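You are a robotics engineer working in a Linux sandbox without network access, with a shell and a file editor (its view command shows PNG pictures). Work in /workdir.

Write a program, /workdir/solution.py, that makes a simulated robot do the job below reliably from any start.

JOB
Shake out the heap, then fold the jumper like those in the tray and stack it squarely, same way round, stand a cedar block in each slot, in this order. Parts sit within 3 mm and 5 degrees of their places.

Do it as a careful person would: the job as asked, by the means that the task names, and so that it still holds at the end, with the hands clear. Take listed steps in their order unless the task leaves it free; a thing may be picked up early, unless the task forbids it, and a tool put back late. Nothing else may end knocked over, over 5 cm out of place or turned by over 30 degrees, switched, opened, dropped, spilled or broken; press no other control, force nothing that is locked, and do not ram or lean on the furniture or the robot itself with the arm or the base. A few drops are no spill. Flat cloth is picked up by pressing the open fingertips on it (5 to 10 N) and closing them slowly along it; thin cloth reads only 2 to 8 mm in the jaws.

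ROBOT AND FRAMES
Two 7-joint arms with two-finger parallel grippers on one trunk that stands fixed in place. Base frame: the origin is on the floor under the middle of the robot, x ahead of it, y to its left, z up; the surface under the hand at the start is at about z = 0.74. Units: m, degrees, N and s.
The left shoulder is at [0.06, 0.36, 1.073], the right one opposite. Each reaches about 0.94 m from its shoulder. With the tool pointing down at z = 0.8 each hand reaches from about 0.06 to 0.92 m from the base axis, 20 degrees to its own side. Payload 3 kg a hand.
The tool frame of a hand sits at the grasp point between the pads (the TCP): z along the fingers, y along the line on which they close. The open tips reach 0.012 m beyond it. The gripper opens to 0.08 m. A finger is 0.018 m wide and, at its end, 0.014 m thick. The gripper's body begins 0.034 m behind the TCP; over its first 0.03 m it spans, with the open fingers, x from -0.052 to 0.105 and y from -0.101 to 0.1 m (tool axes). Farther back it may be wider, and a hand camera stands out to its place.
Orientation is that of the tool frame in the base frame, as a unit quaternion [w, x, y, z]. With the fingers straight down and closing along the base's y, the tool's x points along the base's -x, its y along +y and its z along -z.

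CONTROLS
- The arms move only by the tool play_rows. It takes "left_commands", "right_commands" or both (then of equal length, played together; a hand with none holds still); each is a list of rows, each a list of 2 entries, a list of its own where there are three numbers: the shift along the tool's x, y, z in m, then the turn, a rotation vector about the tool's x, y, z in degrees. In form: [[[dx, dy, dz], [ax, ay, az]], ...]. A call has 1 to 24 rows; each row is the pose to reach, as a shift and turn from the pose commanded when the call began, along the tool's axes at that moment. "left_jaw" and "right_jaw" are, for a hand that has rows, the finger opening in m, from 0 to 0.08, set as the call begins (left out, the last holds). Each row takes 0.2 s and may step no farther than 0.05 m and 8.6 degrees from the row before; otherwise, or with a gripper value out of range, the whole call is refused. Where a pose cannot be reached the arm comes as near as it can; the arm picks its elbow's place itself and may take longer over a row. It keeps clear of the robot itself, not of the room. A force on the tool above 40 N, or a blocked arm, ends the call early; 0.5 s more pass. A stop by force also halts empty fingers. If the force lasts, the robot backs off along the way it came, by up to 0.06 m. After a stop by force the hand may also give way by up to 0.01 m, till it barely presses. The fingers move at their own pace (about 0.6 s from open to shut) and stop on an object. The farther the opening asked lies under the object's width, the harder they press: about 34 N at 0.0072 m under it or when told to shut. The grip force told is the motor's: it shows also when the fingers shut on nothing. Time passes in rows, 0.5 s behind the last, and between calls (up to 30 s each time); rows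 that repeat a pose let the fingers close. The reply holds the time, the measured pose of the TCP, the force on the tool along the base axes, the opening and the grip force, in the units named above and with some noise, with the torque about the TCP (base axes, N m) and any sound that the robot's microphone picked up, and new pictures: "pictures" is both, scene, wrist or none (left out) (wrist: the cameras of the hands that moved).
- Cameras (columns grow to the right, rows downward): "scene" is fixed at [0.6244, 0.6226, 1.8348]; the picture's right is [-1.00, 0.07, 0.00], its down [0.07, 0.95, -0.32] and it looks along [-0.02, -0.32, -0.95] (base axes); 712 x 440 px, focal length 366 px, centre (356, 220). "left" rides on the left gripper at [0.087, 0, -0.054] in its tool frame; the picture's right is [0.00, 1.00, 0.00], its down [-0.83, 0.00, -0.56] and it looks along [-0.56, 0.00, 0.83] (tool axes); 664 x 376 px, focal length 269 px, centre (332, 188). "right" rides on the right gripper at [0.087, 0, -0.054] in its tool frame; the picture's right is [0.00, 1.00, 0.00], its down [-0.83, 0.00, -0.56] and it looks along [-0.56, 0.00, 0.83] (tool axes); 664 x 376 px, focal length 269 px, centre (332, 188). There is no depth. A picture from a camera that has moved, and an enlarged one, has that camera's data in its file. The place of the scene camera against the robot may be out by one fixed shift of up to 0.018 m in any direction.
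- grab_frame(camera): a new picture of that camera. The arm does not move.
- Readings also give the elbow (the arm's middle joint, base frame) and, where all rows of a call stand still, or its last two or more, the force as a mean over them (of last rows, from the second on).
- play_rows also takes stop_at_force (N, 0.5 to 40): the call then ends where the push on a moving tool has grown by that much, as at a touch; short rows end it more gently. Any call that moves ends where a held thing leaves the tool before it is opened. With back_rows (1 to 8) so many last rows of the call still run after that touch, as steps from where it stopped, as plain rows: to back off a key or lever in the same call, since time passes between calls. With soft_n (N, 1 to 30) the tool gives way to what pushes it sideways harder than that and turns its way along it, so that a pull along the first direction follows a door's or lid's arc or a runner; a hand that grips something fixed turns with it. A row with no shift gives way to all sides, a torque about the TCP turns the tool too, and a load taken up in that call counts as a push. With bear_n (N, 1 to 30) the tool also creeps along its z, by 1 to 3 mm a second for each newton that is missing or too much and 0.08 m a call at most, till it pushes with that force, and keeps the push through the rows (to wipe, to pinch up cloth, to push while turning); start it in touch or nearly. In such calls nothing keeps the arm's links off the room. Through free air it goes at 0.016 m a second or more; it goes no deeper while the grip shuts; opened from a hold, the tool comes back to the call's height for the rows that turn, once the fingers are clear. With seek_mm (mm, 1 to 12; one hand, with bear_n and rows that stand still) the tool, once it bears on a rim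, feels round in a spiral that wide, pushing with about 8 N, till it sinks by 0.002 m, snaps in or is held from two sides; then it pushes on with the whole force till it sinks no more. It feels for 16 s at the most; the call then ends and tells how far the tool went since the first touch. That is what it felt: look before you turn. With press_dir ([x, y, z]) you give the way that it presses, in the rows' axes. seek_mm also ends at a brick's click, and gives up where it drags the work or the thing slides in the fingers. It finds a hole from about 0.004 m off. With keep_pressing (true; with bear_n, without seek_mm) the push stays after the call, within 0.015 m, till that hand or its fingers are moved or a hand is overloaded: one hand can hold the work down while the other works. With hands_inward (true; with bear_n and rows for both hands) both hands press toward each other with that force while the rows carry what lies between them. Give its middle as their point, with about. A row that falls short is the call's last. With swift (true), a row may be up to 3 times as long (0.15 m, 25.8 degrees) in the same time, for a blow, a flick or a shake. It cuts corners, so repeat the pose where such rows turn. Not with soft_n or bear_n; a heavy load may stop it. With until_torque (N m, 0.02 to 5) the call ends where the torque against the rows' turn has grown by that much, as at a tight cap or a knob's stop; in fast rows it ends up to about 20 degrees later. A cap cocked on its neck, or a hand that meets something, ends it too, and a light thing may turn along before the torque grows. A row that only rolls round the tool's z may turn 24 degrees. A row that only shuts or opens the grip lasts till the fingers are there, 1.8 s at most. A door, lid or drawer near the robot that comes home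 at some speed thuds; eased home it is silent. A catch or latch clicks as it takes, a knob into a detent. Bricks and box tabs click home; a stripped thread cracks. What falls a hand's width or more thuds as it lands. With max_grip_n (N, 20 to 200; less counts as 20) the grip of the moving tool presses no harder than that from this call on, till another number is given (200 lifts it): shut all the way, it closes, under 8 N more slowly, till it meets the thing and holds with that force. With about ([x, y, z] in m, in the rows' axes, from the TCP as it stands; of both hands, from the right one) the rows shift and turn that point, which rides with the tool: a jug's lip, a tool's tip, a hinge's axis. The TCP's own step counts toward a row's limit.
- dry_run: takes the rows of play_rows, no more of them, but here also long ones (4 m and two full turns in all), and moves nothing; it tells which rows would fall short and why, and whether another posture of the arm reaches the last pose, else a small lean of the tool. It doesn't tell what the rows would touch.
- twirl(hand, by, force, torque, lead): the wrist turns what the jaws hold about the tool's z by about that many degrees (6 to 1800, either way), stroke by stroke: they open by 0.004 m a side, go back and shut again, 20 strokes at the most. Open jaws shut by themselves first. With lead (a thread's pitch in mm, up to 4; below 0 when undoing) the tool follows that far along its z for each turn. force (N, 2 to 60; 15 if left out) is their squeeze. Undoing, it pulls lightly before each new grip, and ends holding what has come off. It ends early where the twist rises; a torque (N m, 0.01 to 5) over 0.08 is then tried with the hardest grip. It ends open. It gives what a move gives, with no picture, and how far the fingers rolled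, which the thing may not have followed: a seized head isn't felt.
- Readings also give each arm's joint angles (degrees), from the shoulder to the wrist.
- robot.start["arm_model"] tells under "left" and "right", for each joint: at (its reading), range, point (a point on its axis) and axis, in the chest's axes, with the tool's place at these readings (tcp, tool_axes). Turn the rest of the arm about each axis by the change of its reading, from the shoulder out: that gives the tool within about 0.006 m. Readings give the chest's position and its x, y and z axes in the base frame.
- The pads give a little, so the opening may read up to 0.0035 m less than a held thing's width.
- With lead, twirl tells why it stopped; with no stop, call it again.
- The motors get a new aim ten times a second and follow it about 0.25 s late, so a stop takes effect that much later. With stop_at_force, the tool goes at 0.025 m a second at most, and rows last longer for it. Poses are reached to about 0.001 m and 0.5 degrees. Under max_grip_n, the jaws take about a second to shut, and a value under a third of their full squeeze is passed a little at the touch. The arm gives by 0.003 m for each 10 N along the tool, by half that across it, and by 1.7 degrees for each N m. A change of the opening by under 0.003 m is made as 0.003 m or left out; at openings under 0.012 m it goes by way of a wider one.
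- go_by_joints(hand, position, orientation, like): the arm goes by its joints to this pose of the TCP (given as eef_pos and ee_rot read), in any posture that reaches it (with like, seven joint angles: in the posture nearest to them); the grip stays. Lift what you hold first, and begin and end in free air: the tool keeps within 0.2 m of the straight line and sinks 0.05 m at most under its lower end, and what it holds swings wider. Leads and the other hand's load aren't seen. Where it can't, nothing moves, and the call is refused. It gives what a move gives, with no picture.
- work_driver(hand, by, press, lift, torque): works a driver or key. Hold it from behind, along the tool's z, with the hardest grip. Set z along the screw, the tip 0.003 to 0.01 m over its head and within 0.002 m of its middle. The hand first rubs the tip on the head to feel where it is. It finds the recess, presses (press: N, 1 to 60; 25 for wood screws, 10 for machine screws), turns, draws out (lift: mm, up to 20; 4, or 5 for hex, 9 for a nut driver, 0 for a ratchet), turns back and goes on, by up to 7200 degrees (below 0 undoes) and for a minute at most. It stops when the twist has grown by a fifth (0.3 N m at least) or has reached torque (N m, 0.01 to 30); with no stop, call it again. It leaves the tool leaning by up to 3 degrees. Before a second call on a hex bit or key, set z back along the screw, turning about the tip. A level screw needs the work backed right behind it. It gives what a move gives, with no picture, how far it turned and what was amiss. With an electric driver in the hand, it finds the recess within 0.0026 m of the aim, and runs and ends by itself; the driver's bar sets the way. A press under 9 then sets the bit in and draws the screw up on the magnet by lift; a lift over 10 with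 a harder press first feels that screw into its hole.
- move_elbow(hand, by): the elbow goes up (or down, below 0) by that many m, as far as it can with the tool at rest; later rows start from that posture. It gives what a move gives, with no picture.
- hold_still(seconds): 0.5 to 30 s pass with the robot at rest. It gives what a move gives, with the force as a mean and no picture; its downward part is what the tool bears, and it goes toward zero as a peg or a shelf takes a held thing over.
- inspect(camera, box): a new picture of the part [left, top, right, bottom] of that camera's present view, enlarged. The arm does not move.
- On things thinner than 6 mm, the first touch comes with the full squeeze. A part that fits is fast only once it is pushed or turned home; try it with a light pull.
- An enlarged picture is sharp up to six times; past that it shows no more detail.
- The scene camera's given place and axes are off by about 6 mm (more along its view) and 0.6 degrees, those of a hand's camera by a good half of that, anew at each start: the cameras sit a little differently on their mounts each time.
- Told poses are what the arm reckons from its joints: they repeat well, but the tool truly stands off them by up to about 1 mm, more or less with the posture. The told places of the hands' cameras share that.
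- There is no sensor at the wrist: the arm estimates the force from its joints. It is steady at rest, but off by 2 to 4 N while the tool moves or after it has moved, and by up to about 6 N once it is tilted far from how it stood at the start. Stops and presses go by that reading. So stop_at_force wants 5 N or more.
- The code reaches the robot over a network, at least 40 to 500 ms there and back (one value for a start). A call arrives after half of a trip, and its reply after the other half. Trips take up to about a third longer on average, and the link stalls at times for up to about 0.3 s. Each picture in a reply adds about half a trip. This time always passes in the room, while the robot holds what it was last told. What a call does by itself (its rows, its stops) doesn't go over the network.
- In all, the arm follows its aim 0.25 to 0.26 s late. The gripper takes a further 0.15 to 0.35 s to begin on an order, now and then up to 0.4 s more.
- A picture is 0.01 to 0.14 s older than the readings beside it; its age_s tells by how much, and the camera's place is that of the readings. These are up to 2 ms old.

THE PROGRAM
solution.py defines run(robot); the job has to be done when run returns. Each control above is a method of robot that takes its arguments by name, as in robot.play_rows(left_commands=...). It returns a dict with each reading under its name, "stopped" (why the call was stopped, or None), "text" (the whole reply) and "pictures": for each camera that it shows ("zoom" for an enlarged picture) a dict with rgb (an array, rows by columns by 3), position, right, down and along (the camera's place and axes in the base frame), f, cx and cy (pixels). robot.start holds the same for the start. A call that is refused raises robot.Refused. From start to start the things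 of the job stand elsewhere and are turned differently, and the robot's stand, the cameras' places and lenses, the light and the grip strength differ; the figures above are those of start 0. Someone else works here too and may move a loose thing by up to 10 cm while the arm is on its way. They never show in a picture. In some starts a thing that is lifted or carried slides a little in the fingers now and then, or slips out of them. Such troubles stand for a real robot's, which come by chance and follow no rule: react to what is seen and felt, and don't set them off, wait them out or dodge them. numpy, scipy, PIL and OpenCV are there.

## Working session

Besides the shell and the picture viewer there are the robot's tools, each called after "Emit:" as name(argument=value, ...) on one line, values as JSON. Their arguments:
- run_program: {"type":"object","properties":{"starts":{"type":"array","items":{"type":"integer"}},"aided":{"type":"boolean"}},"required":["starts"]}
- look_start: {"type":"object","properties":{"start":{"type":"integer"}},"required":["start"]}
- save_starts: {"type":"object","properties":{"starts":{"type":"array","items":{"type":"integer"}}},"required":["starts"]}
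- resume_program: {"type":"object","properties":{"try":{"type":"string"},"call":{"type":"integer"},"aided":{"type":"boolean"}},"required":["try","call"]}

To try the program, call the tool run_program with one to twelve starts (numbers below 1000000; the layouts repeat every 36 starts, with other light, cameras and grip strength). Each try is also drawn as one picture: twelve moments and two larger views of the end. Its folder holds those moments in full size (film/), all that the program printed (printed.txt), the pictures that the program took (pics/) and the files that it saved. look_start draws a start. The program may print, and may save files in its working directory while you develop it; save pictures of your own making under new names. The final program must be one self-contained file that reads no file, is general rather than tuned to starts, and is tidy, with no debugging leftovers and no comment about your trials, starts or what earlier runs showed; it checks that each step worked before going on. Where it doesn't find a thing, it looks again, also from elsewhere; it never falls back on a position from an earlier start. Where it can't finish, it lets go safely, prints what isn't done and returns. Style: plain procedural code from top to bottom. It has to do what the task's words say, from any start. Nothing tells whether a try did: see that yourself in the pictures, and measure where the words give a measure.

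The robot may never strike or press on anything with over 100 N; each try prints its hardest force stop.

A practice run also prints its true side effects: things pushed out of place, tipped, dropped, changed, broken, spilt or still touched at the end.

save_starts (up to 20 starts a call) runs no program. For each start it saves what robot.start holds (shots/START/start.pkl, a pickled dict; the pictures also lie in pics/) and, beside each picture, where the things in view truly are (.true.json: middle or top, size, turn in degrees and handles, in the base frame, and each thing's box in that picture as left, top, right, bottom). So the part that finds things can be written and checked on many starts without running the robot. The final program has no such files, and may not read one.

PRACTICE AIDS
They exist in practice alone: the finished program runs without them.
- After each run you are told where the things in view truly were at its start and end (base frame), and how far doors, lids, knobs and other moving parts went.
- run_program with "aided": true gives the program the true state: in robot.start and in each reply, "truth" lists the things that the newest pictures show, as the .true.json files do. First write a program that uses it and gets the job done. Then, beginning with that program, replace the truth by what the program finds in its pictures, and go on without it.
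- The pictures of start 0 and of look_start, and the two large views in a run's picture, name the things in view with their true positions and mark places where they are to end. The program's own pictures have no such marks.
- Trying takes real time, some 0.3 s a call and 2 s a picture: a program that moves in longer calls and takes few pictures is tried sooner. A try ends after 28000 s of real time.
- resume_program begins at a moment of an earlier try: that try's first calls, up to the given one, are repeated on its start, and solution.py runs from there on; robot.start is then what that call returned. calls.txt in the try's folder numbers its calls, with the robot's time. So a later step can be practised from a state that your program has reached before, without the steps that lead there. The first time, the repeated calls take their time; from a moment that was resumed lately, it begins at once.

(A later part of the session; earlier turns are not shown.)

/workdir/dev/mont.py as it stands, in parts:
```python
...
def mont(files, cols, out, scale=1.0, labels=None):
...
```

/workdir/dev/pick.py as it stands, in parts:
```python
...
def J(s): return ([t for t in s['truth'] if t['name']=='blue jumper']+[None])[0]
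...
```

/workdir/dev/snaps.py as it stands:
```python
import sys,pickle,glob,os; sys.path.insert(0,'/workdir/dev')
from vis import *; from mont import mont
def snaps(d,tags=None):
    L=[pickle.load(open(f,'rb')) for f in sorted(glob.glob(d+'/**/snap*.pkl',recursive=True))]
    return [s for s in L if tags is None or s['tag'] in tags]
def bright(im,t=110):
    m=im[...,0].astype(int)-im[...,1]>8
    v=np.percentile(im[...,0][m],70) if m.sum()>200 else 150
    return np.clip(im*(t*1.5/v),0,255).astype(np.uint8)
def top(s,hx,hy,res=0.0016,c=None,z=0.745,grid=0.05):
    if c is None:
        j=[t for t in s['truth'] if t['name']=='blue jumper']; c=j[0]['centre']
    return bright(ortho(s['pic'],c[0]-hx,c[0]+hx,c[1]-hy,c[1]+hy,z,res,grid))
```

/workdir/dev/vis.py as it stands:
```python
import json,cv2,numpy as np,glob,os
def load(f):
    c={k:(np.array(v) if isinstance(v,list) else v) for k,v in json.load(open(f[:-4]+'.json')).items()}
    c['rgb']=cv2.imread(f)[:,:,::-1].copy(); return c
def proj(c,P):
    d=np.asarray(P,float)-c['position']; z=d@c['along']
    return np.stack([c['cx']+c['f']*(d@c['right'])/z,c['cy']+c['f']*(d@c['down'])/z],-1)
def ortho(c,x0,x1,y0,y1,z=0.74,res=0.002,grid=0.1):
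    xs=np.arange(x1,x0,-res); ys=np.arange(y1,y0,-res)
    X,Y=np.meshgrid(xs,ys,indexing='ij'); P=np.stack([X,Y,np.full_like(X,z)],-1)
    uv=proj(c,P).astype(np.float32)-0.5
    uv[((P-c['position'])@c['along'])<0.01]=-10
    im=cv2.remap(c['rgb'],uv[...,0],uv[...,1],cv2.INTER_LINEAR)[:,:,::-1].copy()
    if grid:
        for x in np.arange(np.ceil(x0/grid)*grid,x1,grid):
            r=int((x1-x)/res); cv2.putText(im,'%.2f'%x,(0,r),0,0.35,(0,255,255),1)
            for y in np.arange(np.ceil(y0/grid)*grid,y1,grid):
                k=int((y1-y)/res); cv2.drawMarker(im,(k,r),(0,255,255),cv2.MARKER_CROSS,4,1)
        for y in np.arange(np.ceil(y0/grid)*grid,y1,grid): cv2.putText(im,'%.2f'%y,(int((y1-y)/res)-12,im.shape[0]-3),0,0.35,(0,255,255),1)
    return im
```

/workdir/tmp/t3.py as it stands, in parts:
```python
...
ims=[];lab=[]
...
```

```bash
cd /workdir && for s in 17 1 15 22 9 30; do echo "=== $s"; cut -c1-220 runs/013_start$s/log.txt | sed -e 's/\[{name: blue.*//' | grep -v "pinch" ; done; cat dev/sheet.py dev/pick.py dev/cv.py
```

```text
=== 17
  11.9 tray [0.4811, -0.3151, -0.0089] 305 [0.483, -0.3118, 0.5646] [0.0045, 0.0021, -0.0002, 0.0004, -0.001, -0.0098] 538
  11.9 bench [0.52, 0.16] {drape: -25, untwist: 80, flap: 0.1150, sleeve: 80, tries: 3}
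  29.2 end [0.8577, 0.3307] -86.5676 [0.8561, 0.3288, 0.7536, 48.4324, 7.962, 8.9781]
  45.2 far end [0.0279, -0.1801] -83.1775 
  79.4 hem [0.354, 0.189, -3.7213] 0.2465 [0.5558, 0.1759, -2.3291] 0.2022 
 108.2 flat [0.4187, 0.1778, -1.9716] [-0.001, -0.007] 1.0536 [0.0024, 0.0021] [0.0011, 0.0019] 
 110.7 seam [-0.0021, [0.007, 0.009]]
 130.5 side [0.2124, 0.1878] 33.2354 0.3300 0.0931 
 166.2 side [0.2225, -0.2054] -49.5659 0.3300 0.0855 
 184.8 tuck 0.0932 1.0000 0.3300 [174.0, 175.0, 175.0, 176.0, 175.0, 175.0, 174.0, 177.0, 176.0, 174.0, 174.0, 172.0, 171.0, 173.0, 174.0, 175.0, 177.0, 178.0, 180.0, 182.0] 
 186.3 strip [-0.0013, 0.0058] -0.5196 0.3632 [175.0, 175.0, 175.0, 176.0, 175.0, 175.0, 174.0, 175.0, 175.0, 175.0, 174.0, 172.0, 170.0, 173.0, 173.0, 173.0, 174.0, 178.0, 180.0, 182.0]
 216.1 check tray [0.483, -0.3116, 0.5688] 319 [0.457, -0.3088, 0.0]
 216.1 pile [0.457, -0.3088, 0.0] [{name: folded jumper, centre: [0.4560, -0.3080, 0.7860], size: [0.1840, 0.1830, 0.0260], yaw: -89.0000, tilt: 0, foot_top_z: [0.7740, 0.7990]}, {name: folded jumper, centre: [0.4530, -0
 222.3 pack [0.6661, 0.17, -8.427] [0.1862, 0.193] 0.9464 
 262.5 overhang [0.006, -0.002, 0.006, 0.01] 
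 267.8 real 2293
=== 1
  11.2 tray [0.4816, -0.4083, 0.2529] 210 [0.4824, -0.4097, 0.3003] [-0.0017, 0.001, -0.0051, 0.002, -0.0002, -0.0049] 556
  11.2 bench [0.52, 0.1303] {drape: 0, untwist: 80, flap: 0.0900, sleeve: 80, tries: 3}
  28.0 end [0.8123, 0.2551] -103.8112 [0.8123, 0.2551, 0.752, 76.1888, 0.0, 0.0]
  42.7 far end [-0.0083, -0.1562] -104.4955 
  73.2 hem [0.36, 0.1243, -0.9392] 0.2440 [0.5694, 0.1209, 0.1453] 0.2095 
  99.5 flat [0.4454, 0.1151, -0.1335] [0.012, -0.008] 0.2634 [0.0033, 0.003] [0.0019, 0.0031] 
 101.8 seam [-0.0015, [-0.011, -0.016]]
 121.7 side [0.1845, 0.2443] 69.3637 0.3300 0.0903 
 155.4 side [0.1426, -0.254] -93.9268 0.3300 0.1017 
 187.5 tuck 0.0918 -1.0000 0.2700 [166.0, 168.0, 168.0, 170.0, 172.0, 168.0, 174.0, 174.0, 176.0, 176.0, 178.0, 178.0, 178.0, 180.0, 176.0, 176.0, 174.0, 172.0, 168.0, 164.0] 
 188.8 strip [-0.003, -0.0059] 0.2443 0.3700 [166.0, 168.0, 170.0, 170.0, 172.0, 170.0, 172.0, 174.0, 176.0, 176.0, 178.0, 178.0, 178.0, 178.0, 178.0, 176.0, 174.0, 174.0, 170.0, 166.0, 162.0]
 205.6 missed fold_in_half
 213.0 strip [-0.0049, -0.0045] -1.7317 0.3599 [168.0, 168.0, 172.0, 174.0, 172.0, 173.0, 176.0, 177.0, 180.0, 181.0, 181.0, 180.0, 181.0, 181.0, 181.0, 178.0, 176.0, 174.0, 170.0, 166.0]
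 238.5 check tray [0.4826, -0.4096, 0.3771] 321 [0.4564, -0.4067, 0.0]
 238.5 pile [0.4564, -0.4067, 0.0] [{name: folded jumper, centre: [0.4560, -0.4080, 0.7860], size: [0.1840, 0.1830, 0.0260], yaw: -89.0000, tilt: 0, foot_top_z: [0.7740, 0.7990]}, {name: folded jumper, centre: [0.4530, -
 244.3 pack [0.6892, 0.0978, -0.0] [0.184, 0.19] 0.9468 
 282.7 overhang [0.008, 0.006, 0.008, 0.008] 
 287.8 real 2312
 291.2 slots [0.4819, -0.4096, 0.2743] 168 [[0.0000, [0.0, 0.0], 0.7840], [0.0000, [0.0, 0.0], 0.7840], [0.0000, [0.0, 0.0], 0.7840], [0.0000, [0.0, 0.0], 0.7840]]
 295.8 blocks [{place: [0.6812, -0.2933, 88.9312], z: 0.7538, size: [0.05, 0.034, 0.022], share: 0.8939}, {place: [0.71, -0.3654, 2.5484], z: 0.7719, size: [0.022, 0.034, 0.05], share: 0.9444}, {place: [0.7276, -0.421, -
 300.7 pick {place: [0.7276, -0.421, -42.3976], z: 0.7714, size: [0.022, 0.034, 0.05], share: 1.0000} {place: [0.7263, -0.4211, -42.945], z: 0.7727, size: [0.022, 0.034, 0.05], share: 0.8551} [0.7276, -0.421, 0.7914, 137
 310.3 hold [0.0012, -0.0001, 0.0177, -1.2396] 0.9579 0.0335
 310.3 hover [0.4818, -0.4103, 0.4607] 97
 312.9 in [0.0001, 0.0003, 0.001, -0.3461, 0.0209, -0.0087]
 317.5 slots [0.4823, -0.4087, 0.4502] 161 [[1.0000, [-0.0005, 0.0011], 0.7849], [0.2000, [-0.0008, -0.0103], 0.7845], [0.0000, [0.0, 0.0], 0.7840], [0.1700, [0.016, -0.001], 0.7846]]
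 322.4 pick {place: [0.7748, -0.4326, 1.1989], z: 0.7732, size: [0.022, 0.034, 0.05], share: 1.0000} {place: [0.7732, -0.4336, 1.5033], z: 0.7717, size: [0.022, 0.034, 0.05], share: 1.0000} [0.7748, -0.4326, 0.7932, 181.
 331.1 hold [0.0003, 0.0001, 0.0198, -0.0872] 1.0000 0.0333
 331.1 hover [0.4818, -0.41, 0.6544] 105
 333.6 in [-0.0, -0.0003, 0.0007, 0.1477, 0.0298, -0.344]
 338.9 slots [0.4818, -0.4088, 0.3591] 132 [[0.8800, [-0.0005, 0.0013], 0.7848], [1.0000, [-0.0011, 0.0007], 0.7854], [0.0000, [-0.0, -0.0], 0.7840], [0.0000, [0.0, 0.0], 0.7840]]
 343.8 pick {place: [0.71, -0.3654, 2.5484], z: 0.7719, size: [0.022, 0.034, 0.05], share: 0.9444} {place: [0.709, -0.3652, 0.7375], z: 0.7724, size: [0.022, 0.034, 0.05], share: 1.0000} [0.71, -0.3654, 0.7919, 182.5484,
 352.3 hold [0.0016, 0.0001, 0.0181, -0.4858] 1.0000 0.0335
 352.3 hover [0.4828, -0.4098, 0.7005] 76
 354.5 in [0.0006, 0.0, 0.0002, -0.3567, -0.2566, -0.0053]
 359.1 slots [0.4821, -0.4094, 0.266] 117 [[0.9800, [-0.0004, 0.0015], 0.7852], [1.0000, [-0.0012, 0.0002], 0.7866], [0.8600, [-0.001, 0.0003], 0.7858], [0.1600, [0.0001, -0.0127], 0.7835]]
 367.4 pick {place: [0.6812, -0.2933, 88.9312], z: 0.7538, size: [0.05, 0.034, 0.022], share: 0.8939} {place: [0.6803, -0.2908, 98.185], z: 0.7533, size: [0.05, 0.034, 0.022], share: 0.1205} [0.6812, -0.2933, 0.7598, -91
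 367.4 trouble the block is no longer where it stood
 375.8 slots [0.4822, -0.409, 0.3366] 110 [[1.0000, [-0.0004, 0.0013], 0.7852], [0.9800, [-0.0012, -0.0004], 0.7861], [0.8600, [-0.0011, -0.0005], 0.7859], [0.1600, [0.0001, -0.0131], 0.7835]]
 380.1 blocks []
 383.9 blocks [{place: [0.7629, -0.2374, 89.4128], z: 0.7526, size: [0.05, 0.034, 0.022], share: 0.9589}]
 387.3 pick {place: [0.7629, -0.2374, 89.4128], z: 0.7526, size: [0.05, 0.034, 0.022], share: 0.9589} {place: [0.7619, -0.2363, 89.2256], z: 0.7502, size: [0.05, 0.034, 0.022], share: 1.0000} [0.7629, -0.2374, 0.7586, 89
 423.0 blocks [{place: [0.4797, -0.0864, -57.5199], z: 0.7681, size: [0.022, 0.034, 0.05], share: 0.8519}]
 426.6 pick {place: [0.4797, -0.0864, -57.5199], z: 0.7681, size: [0.022, 0.034, 0.05], share: 0.8519} {place: [0.4785, -0.0864, -56.1761], z: 0.7643, size: [0.022, 0.034, 0.05], share: 1.0000} [0.4797, -0.0864, 0.7881, 
 436.7 hold [0.0012, 0.0002, 0.0217, -0.3908] 1.0000 0.0333
 436.7 hover [0.4828, -0.4103, 0.6239] 66
 439.1 in [0.0003, 0.0005, 0.0014, -0.1656, -0.0475, 0.1117]
 444.1 slots [0.4819, -0.4086, 0.5098] 89 [[0.9100, [-0.0004, 0.001], 0.7847], [1.0000, [-0.0011, -0.0002], 0.7861], [0.8600, [-0.001, -0.0007], 0.7858], [1.0000, [-0.0008, -0.0016], 0.7859]]
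=== 15
  11.8 tray [0.4299, -0.2616, -0.1201] 264 [0.4322, -0.261, -0.0469] [-0.0005, 0.0005, -0.0032, -0.0031, 0.0024, -0.0017] 532
  11.8 bench [0.52, 0.179] {drape: -45, untwist: 0, flap: 0.0900, sleeve: 80, tries: 3}
  28.0 end [0.8003, 0.4159] -87.8511 [0.8003, 0.4159, 0.752, 92.1489, 0.0, 0.0]
  43.4 far end [0.0168, -0.1708] -94.5391 
  73.0 hem [0.361, 0.166, 0.4584] 0.2500 [0.57, 0.1677, 2.4083] 0.2090 
  98.6 flat [0.4432, 0.1608, 1.6968] [0.009, -0.006] 0.2634 [0.002, 0.0031] [0.0021, 0.0036] 
 100.9 seam [0.0031, [0.017, 0.005]]
 115.3 side [0.2142, 0.2324] 61.1161 0.3300 0.0881 
 144.9 side [0.1785, -0.2404] -72.2118 0.3300 0.1104 
 172.0 tuck 0.0950 -1.0000 0.0700 [166.0, 166.0, 169.0, 172.0, 175.0, 175.0, 176.0, 177.0, 180.0, 182.0, 184.0, 182.0, 182.0, 182.0, 182.0, 178.0, 174.0, 172.0, 172.0, 170.0] 
 174.1 strip [-0.0027, -0.0136] 1.7474 0.3664 [165.0, 167.0, 169.0, 171.0, 174.0, 175.0, 176.0, 179.0, 181.0, 181.0, 183.0, 183.0, 183.0, 181.0, 180.0, 180.0, 176.0, 172.0, 172.0, 170.0, 167.0]
 190.8 missed fold_in_half
=== 22
  13.4 tray [0.4807, -0.3606, 0.4854] 305 [0.4816, -0.3616, 0.2342] [0.001, 0.0011, 0.0003, 0.0005, -0.005, 0.0041] 510
  13.4 bench [0.52, 0.16] {drape: -45, untwist: 80, flap: 0.1150, sleeve: 0, tries: 3}
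  35.0 end [0.8152, 0.2553] -111.1347 [0.8152, 0.2553, 0.752, 68.8653, 0.0, 0.0]
  51.0 far end [-0.015, -0.149] -102.4727 
  89.2 hem [0.43, 0.098, -17.9279] 0.1429 [0.5519, 0.0586, 12.413] 0.1281 
  89.2 trouble the hem does not lie straight
 116.3 end [0.699, 0.4672] 40.9835 [0.699, 0.4672, 0.752, -49.0165, 0.0, 0.0]
 132.1 far end [-0.0481, -0.1959] -94.6413 
 167.3 hem [0.449, 0.16, -5.3558] 0.3214 [0.5192, 0.1534, 1.4517] 0.0705 
 167.3 trouble the hem does not lie straight
 194.2 end [0.6445, 0.4901] 56.5378 [0.6445, 0.4901, 0.752, -33.4622, 0.0, 0.0]
 211.0 far end [0.0187, -0.2129] -48.7688 
 250.4 hem [0.354, 0.106, 8.2594] 0.2506 [0.5507, 0.1346, 5.7917] 0.1987 
 278.7 flat [0.4235, 0.1119, 7.5524] [0.007, -0.004] 0.5268 [0.0023, 0.0029] [0.0033, 0.0039] 
 281.3 seam [-0.0040, [-0.008, 0.008]]
 301.1 side [0.2001, 0.2366] 74.4340 0.3200 0.1223 
 353.9 side [0.1432, -0.183] -69.8630 0.3300 0.0927 
 375.9 tuck 0.0983 1.0000 0.3100 [150.0, 153.0, 157.0, 160.0, 161.0, 164.0, 166.0, 170.0, 174.0, 175.0, 178.0, 182.0, 184.0, 185.0, 186.0, 190.0, 190.0, 192.0, 194.0, 192.0] 
 377.3 strip [0.0009, -0.0005] 0.3467 0.3641 [152.0, 154.0, 157.0, 160.0, 162.0, 164.0, 166.0, 171.0, 174.0, 175.0, 178.0, 182.0, 185.0, 187.0, 188.0, 189.0, 191.0, 193.0, 195.0, 193.0]
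 397.0 missed fold_in_half
=== 9
  11.8 tray [0.4287, -0.3553, -0.4745] 304 [0.433, -0.3595, -0.1983] [-0.0013, 0.002, 0.0017, -0.0049, -0.0061, -0.0046] 521
  11.8 bench [0.52, 0.16] {drape: 0, untwist: 80, flap: 0.1150, sleeve: 80, tries: 3}
  30.2 end [0.7105, 0.2987] -89.9677 [0.7105, 0.2987, 0.752, 90.0323, 0.0, 0.0]
  45.4 far end [0.0095, -0.1428] -108.2602 
  76.6 hem [0.355, 0.167, -1.3972] 0.2461 [0.5592, 0.162, -0.3947] 0.2043 
 104.4 flat [0.4272, 0.1603, 0.1577] [0.004, -0.005] 1.0536 [0.0021, 0.0021] [0.0014, 0.0018] 
 106.8 seam [-0.0021, [0.018, -0.011]]
 125.3 side [0.1726, 0.2257] 92.8606 0.3300 0.0916 
 161.4 side [0.1737, -0.2319] -87.5537 0.3300 0.0944 
 182.8 tuck 0.0944 -1.0000 0.3300 [162.0, 160.0, 160.0, 160.0, 158.0, 160.0, 160.0, 162.0, 164.0, 166.0, 168.0, 170.0, 172.0, 174.0, 178.0, 180.0, 180.0, 184.0, 184.0, 184.0] 
 184.0 strip [-0.0011, 0.0029] -0.7182 0.3603 [160.0, 158.0, 162.0, 158.0, 158.0, 162.0, 162.0, 162.0, 164.0, 168.0, 168.0, 172.0, 174.0, 176.0, 176.0, 178.0, 182.0, 184.0, 184.0, 186.0]
 200.8 missed fold_in_half
=== 30
  12.1 tray [0.4295, -0.5621, -0.2782] 286 [0.4337, -0.5629, 0.8014] [-0.0004, 0.0052, 0.002, 0.0021, 0.0021, -0.019] 509
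  12.1 bench [0.52, -0.0229] {drape: -25, untwist: 0, flap: 0.0900, sleeve: 80, tries: 3}
  29.9 end [0.772, 0.1046] -110.8380 [0.772, 0.1046, 0.752, 69.162, 0.0, 0.0]
  44.9 far end [0.0214, -0.1224] -90.3457 
  74.3 hem [0.379, -0.0239, -1.4203] 0.2421 [0.5868, -0.029, -1.0671] 0.2078 
 100.3 flat [0.4747, -0.0322, -0.4534] [0.024, -0.006] 0.7902 [0.0026, 0.0027] [0.0014, 0.0022] 
 102.6 seam [-0.0039, [0.007, 0.01]]
 118.0 side [0.1745, 0.2411] 76.8100 0.3200 0.1250 
 163.7 side [0.1389, -0.2326] -85.0487 0.3200 0.1090 
 203.3 tuck 0.0933 -1.0000 0.2700 [152.0, 156.0, 156.0, 158.0, 158.0, 158.0, 162.0, 166.0, 170.0, 170.0, 174.0, 176.0, 176.0, 176.0, 176.0, 170.0, 168.0, 166.0, 162.0, 150.0] 
 205.2 strip [0.0032, 0.0008] -1.9881 0.3375 [153.0, 155.0, 156.0, 159.0, 159.0, 161.0, 162.0, 167.0, 169.0, 172.0, 174.0, 176.0, 177.0, 177.0, 175.0, 172.0, 167.0, 167.0, 162.0]
 256.1 check tray [0.431, -0.4118, 1.476] 301 [0.4054, -0.41, 0.8952]
 257.2 check tray [0.4312, -0.4122, 1.5202] 303 [0.4053, -0.4104, 0.8952]
 257.2 pile [0.4053, -0.4104, 0.8952] [{name: folded jumper, centre: [0.4040, -0.4070, 0.7860], size: [0.1840, 0.1830, 0.0260], yaw: -89.0000, tilt: 0, foot_top_z: [0.7740, 0.7990]}, {name: folded jumper, centre: [0.4000
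 263.0 pack [0.7297, -0.0391, 0.0] [0.172, 0.18] 0.9084 
 298.6 overhang [-0.0028, -0.0006, 0.0058, 0.0061] 
 303.7 real 2344
 307.4 slots [0.4312, -0.4113, 1.4659] 146 [[0.0000, [-0.0, 0.0], 0.7840], [0.0000, [-0.0, -0.0], 0.7840], [0.0000, [-0.0, -0.0], 0.7840], [0.0000, [-0.0, -0.0], 0.7840]]
 312.2 blocks [{place: [0.7269, -0.584, 1.7564], z: 0.7723, size: [0.022, 0.034, 0.05], share: 0.9661}, {place: [0.6475, -0.5682, -23.4759], z: 0.7699, size: [0.022, 0.034, 0.05], share: 0.8814}, {place: [0.6615, -0.5177
 317.0 pick {place: [0.7259, -0.5159, 3.0446], z: 0.7720, size: [0.022, 0.034, 0.05], share: 0.9474} {place: [0.7247, -0.516, 1.7023], z: 0.7718, size: [0.022, 0.034, 0.05], share: 0.9577} [0.7259, -0.5159, 0.792, 3.0446
 330.5 hold [0.0037, 0.0022, 0.0187, -1.2276] 0.6939 0.0333
 330.5 hover [0.4306, -0.4128, 1.7613] 92
 351.1 seek
 351.1 in [0.0038, -0.0041, -0.0001, -0.6154, -0.4249, -0.0297]
 356.3 slots [0.4336, -0.4134, 1.827] 144 [[1.0000, [-0.0006, 0.0004], 0.7858], [0.1800, [-0.0018, -0.0101], 0.7845], [0.0000, [-0.0, -0.0], 0.7840], [0.0000, [-0.0, -0.0], 0.7840]]
 361.8 pick {place: [0.7269, -0.584, 1.7564], z: 0.7723, size: [0.022, 0.034, 0.05], share: 0.9661} {place: [0.7248, -0.5838, 1.2078], z: 0.7721, size: [0.022, 0.034, 0.05], share: 1.0000} [0.7269, -0.584, 0.7923, 1.7564
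 374.9 hold [0.0033, 0.0024, 0.0191, 0.4794] 0.9792 0.0333
 374.9 hover [0.4337, -0.4141, 2.1488] 89
 377.5 in [0.0001, -0.0005, 0.0005, 0.2573, -0.2082, 0.0035]
 382.6 slots [0.4335, -0.412, 2.0429] 108 [[1.0000, [-0.0007, -0.0], 0.7861], [1.0000, [-0.0011, -0.0002], 0.7851], [0.2000, [-0.0008, -0.0189], 0.7841], [0.0000, [-0.0, 0.0], 0.7840]]
 387.4 pick {place: [0.6615, -0.5177, 183.0468], z: 0.7717, size: [0.022, 0.034, 0.05], share: 0.8772} {place: [0.6603, -0.5188, 181.7165], z: 0.7731, size: [0.022, 0.034, 0.05], share: 0.7826} [0.6615, -0.5177, 0.7917, 
 405.0 blocks [{place: [0.481, -0.0911, 34.7793], z: 0.7680, size: [0.022, 0.034, 0.05], share: 0.8571}]
 411.0 pick {place: [0.481, -0.0911, 34.7793], z: 0.7680, size: [0.022, 0.034, 0.05], share: 0.8571} {place: [0.4798, -0.0925, 33.1782], z: 0.7620, size: [0.022, 0.034, 0.05], share: 0.9420} [0.481, -0.0911, 0.788, 214.7
 421.2 hold [0.0016, 0.0025, 0.0228, 0.4102] 0.9375 0.0333
 421.2 hover [0.4348, -0.4148, 2.5037] 78
 423.7 in [0.0003, -0.0003, 0.0001, 0.0169, -0.1628, 0.0053]
 428.5 slots [0.4332, -0.4127, 1.9259] 103 [[1.0000, [-0.0006, 0.0001], 0.7862], [1.0000, [-0.0011, 0.0], 0.7855], [1.0000, [-0.0008, -0.0016], 0.7865], [0.1500, [0.0001, -0.0138], 0.7834]]
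 433.3 blocks [{place: [0.6479, -0.568, -24.5262], z: 0.7701, size: [0.022, 0.034, 0.05], share: 0.9661}]
 437.8 pick {place: [0.6479, -0.568, -24.5262], z: 0.7701, size: [0.022, 0.034, 0.05], share: 0.9661} {place: [0.6465, -0.5675, -24.5067], z: 0.7721, size: [0.022, 0.034, 0.05], share: 1.0000} [0.6479, -0.568, 0.7901, 15
 447.8 hold [-0.0003, 0.0024, 0.0176, -0.6782] 0.9896 0.0336
 447.8 hover [0.4358, -0.4139, 2.5537] 51
 450.6 in [-0.0002, -0.0006, -0.0006, -0.3768, -0.3382, 0.2054]
 455.9 slots [0.4335, -0.4119, 2.0581] 84 [[1.0000, [-0.0006, 0.0001], 0.7861], [1.0000, [-0.0011, -0.0001], 0.7856], [1.0000, [-0.0008, -0.0022], 0.7868], [1.0000, [-0.001, -0.0018], 0.7862]]
 471.7 check tray [0.4387, -0.5657, 2.1156] 259 [0.4054, -0.5692, 5.5275]
# sheet.py run starts tags [hx hy res cols]: top views, one start per row
import sys; sys.path.insert(0,'/workdir/dev')
from snaps import *
import re
run=sys.argv[1]; starts=sys.argv[2].split(','); tags=sys.argv[3].split(',')
hx,hy,res=map(float,sys.argv[4:7]) if len(sys.argv)>4 else (0.25,0.25,0.0026)
cols=int(sys.argv[7]) if len(sys.argv)>7 else 10; flow=len(sys.argv)>8
ims=[];lab=[]
for st in starts:
    n=0
    for f in sorted(glob.glob(f'/workdir/runs/{run}_start{st}/snap*.pkl')):
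        s=pickle.load(open(f,'rb'))
        if s['tag'] not in tags and tags!=['all']: continue
        j=[t for t in (s['truth'] or []) if t['name']=='blue jumper']
        c=j[0]['centre'] if j else s.get('spot',s['tray'])
        z=0.745 if c[2]<0.78 or not j else 0.81
        try: ims.append(top(s,hx,hy,res,c=c,z=z,grid=0))
        except Exception as e: ims.append(np.zeros((10,10,3),np.uint8))
        lab.append(f"{st} {s['tag'][:9]} {s['t']:.0f}"); n+=1
    while n%cols and not flow: ims.append(np.zeros((10,10,3),np.uint8)); lab.append(''); n+=1
mont(ims,cols,'/workdir/view/a.png',1,lab)
# pick.py run "start@time,..." hx hy res cols : top views of the snaps nearest to those times
import sys; sys.path.insert(0,'/workdir/dev')
from snaps import *
def get(run,st,t):
    L=snaps(f'/workdir/runs/{run}_start{st}'); return min(L,key=lambda s:abs(s['t']-t))
def J(s): return ([t for t in s['truth'] if t['name']=='blue jumper']+[None])[0]
if __name__=='__main__':
    run=sys.argv[1]; hx,hy,res=map(float,sys.argv[3:6]); ims=[];lab=[]
    for it in sys.argv[2].split(','):
        st,t=it.split('@'); s=get(run,st,float(t)); c=J(s)['centre']
        ims.append(top(s,hx,hy,res,c=c,z=0.745 if c[2]<0.78 else 0.81,grid=0)); lab.append(it)
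    mont(ims,int(sys.argv[6]),'/workdir/view/a.png',1,lab)
# offline access to the vision code
import sys; sys.path.insert(0,'/workdir/dev')
from pick import *
G={'log':lambda *a:None,'snap':lambda *a,**k:None}
for f in ('core','tray','survey','clothvision'): exec(open(f'/workdir/src/{f}.py').read(),G)
def cmap(s,c=None):
    G['STATE']['tray']=s['tray']; G['STATE']['home']=s['tray']
    return G['cloth_map'](s['pic'],np.array(J(s)['centre'][:2]) if c is None else c)
```

```bash
cd /workdir && python3 dev/sheet.py 013 34,21,13,17,1,30 lift_by_fold,overhang,end 0.16 0.16 0.0011 6; ls runs/013_start17 runs/013_start17/film; grep -h "sleeve\|jumper" runs/013_start17/printed.txt | head
```

```text
runs/013_start17:
calls.txt
film
film.png
log.txt
pics
printed.txt
snap001_find_tray.pkl
snap002_find_tray.pkl
snap003_find_tray.pkl
snap004_find_tray.pkl
snap005_see_jumper.pkl
snap006_see_jumper.pkl
snap007_drape.pkl
snap008_see_jumper.pkl
snap009_see_jumper.pkl
snap010_shake_out.pkl
snap011_see_jumper.pkl
snap012_see_jumper.pkl
snap013_see_jumper.pkl
snap014_see_jumper.pkl
snap015_see_jumper.pkl
snap016_check_tray.pkl
snap017_see_jumper.pkl
snap018_overhang.pkl
snap019_run.pkl
snap020_end.pkl
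snap021_run.pkl
snap022_end2.pkl
solution.py
trace.txt

runs/013_start17/film:
00_0s.png
01_18s.png
02_37s.png
03_56s.png
04_76s.png
05_95s.png
06_108s.png
07_130s.png
08_159s.png
09_190s.png
10_229s.png
11_270s.png
```

View /workdir/view/a.png

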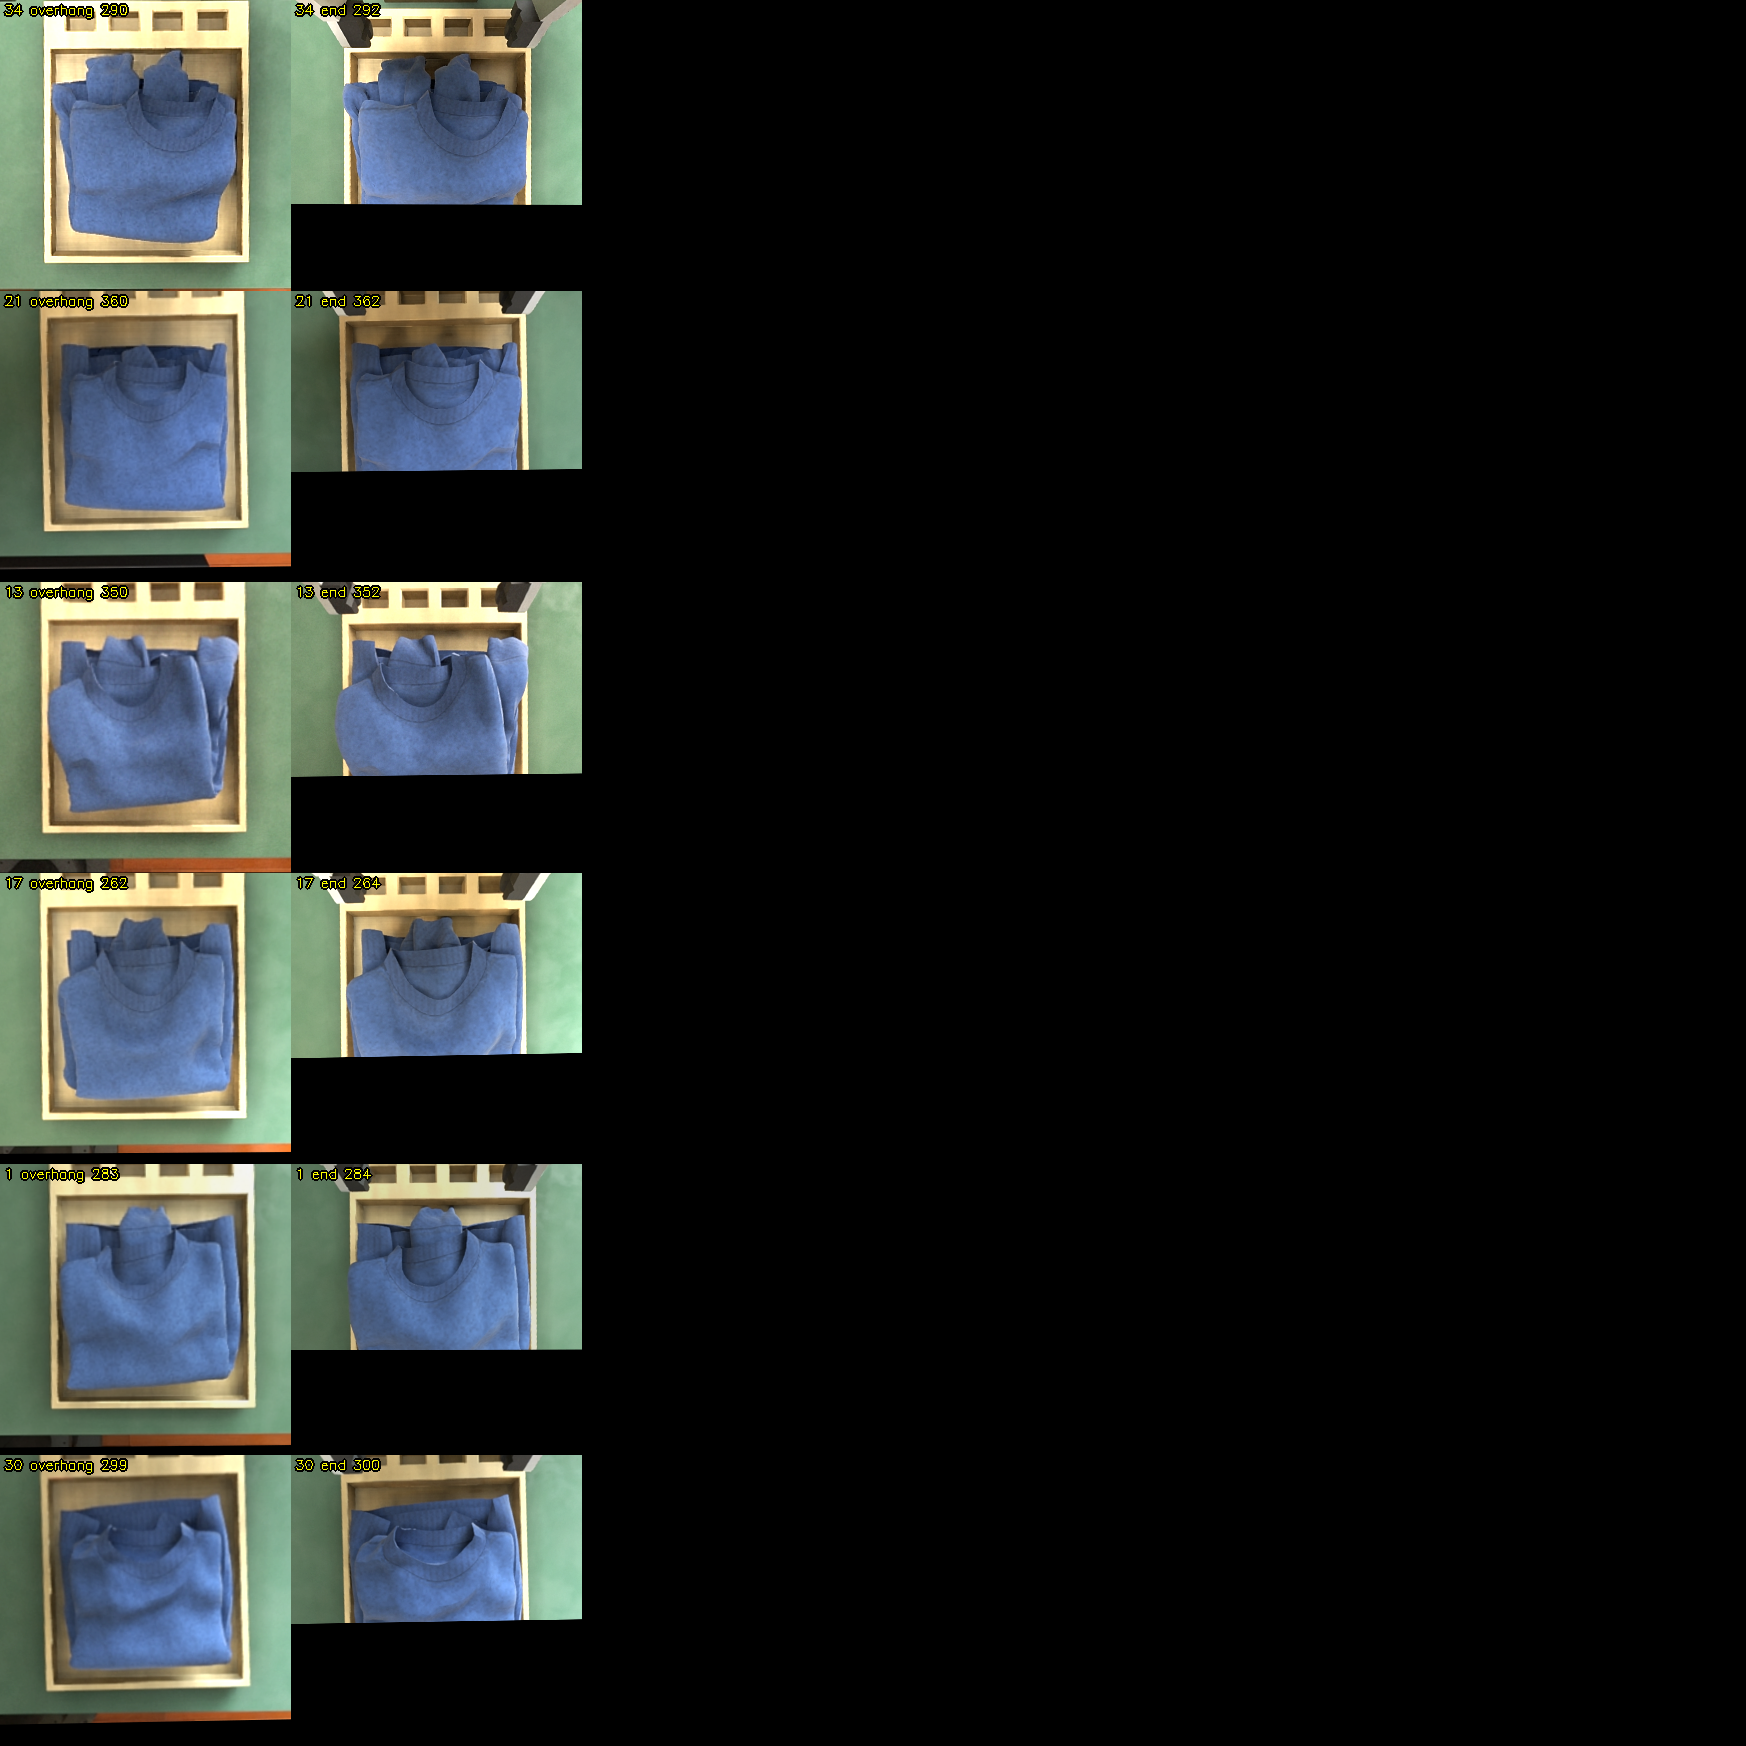

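```bash
cd /workdir && cat tmp/t3.py; cat dev/snaps.py; cat > tmp/t10.py <<'E'
import sys; sys.path.insert(0,'/workdir/dev')
from pick import *
import re
run=sys.argv[1]; cols=int(sys.argv[3]); ims=[];lab=[]
for st in sys.argv[2].split(','):
    L=snaps(f'/workdir/runs/{run}_start{st}')
    k=max(i for i,s in enumerate(L) if s['tag']=='shake_out')
    S=[L[k-1]]+[s for s in L[k+1:] if s['tag']=='see_jumper']
    c=np.array(J(S[0])['centre']); 
    S=S[:cols]
    for s in S:
        ims.append(top(s,0.23,0.2,0.0018,c=c,z=0.745,grid=0)); lab.append(f"{st} {s['t']:.0f}")
    for _ in range(cols-len(S)): ims.append(np.zeros((10,10,3),np.uint8)); lab.append('')
mont(ims,cols,'/workdir/view/a.png',1,lab)
E
python3 tmp/t10.py 013 34,21,13,17,1,30 9
```

```text
import sys; sys.path.insert(0,'/workdir/dev')
from cv import *
ims=[];lab=[]
for st in '12 13 21 9 0'.split():
    L=snaps(f'/workdir/runs/011_start{st}')
    k=[i for i,s in enumerate(L) if s['tag']=='shake_out'][-1]
    S=[s for s in L[k+1:] if s['tag']=='see_jumper']
    S=S[:4]+S[-2:]
    for s in (S+[S[-1]]*6)[:6]:
        ims.append(top(s,0.21,0.175,0.0015,c=J(s)['centre'],grid=0)); lab.append('%s@%d'%(st,s['t']))
mont(ims,6,'/workdir/view/a.png',1,lab)
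import sys,pickle,glob,os; sys.path.insert(0,'/workdir/dev')
from vis import *; from mont import mont
def snaps(d,tags=None):
    L=[pickle.load(open(f,'rb')) for f in sorted(glob.glob(d+'/**/snap*.pkl',recursive=True))]
    return [s for s in L if tags is None or s['tag'] in tags]
def bright(im,t=110):
    m=im[...,0].astype(int)-im[...,1]>8
    v=np.percentile(im[...,0][m],70) if m.sum()>200 else 150
    return np.clip(im*(t*1.5/v),0,255).astype(np.uint8)
def top(s,hx,hy,res=0.0016,c=None,z=0.745,grid=0.05):
    if c is None:
        j=[t for t in s['truth'] if t['name']=='blue jumper']; c=j[0]['centre']
    return bright(ortho(s['pic'],c[0]-hx,c[0]+hx,c[1]-hy,c[1]+hy,z,res,grid))
```

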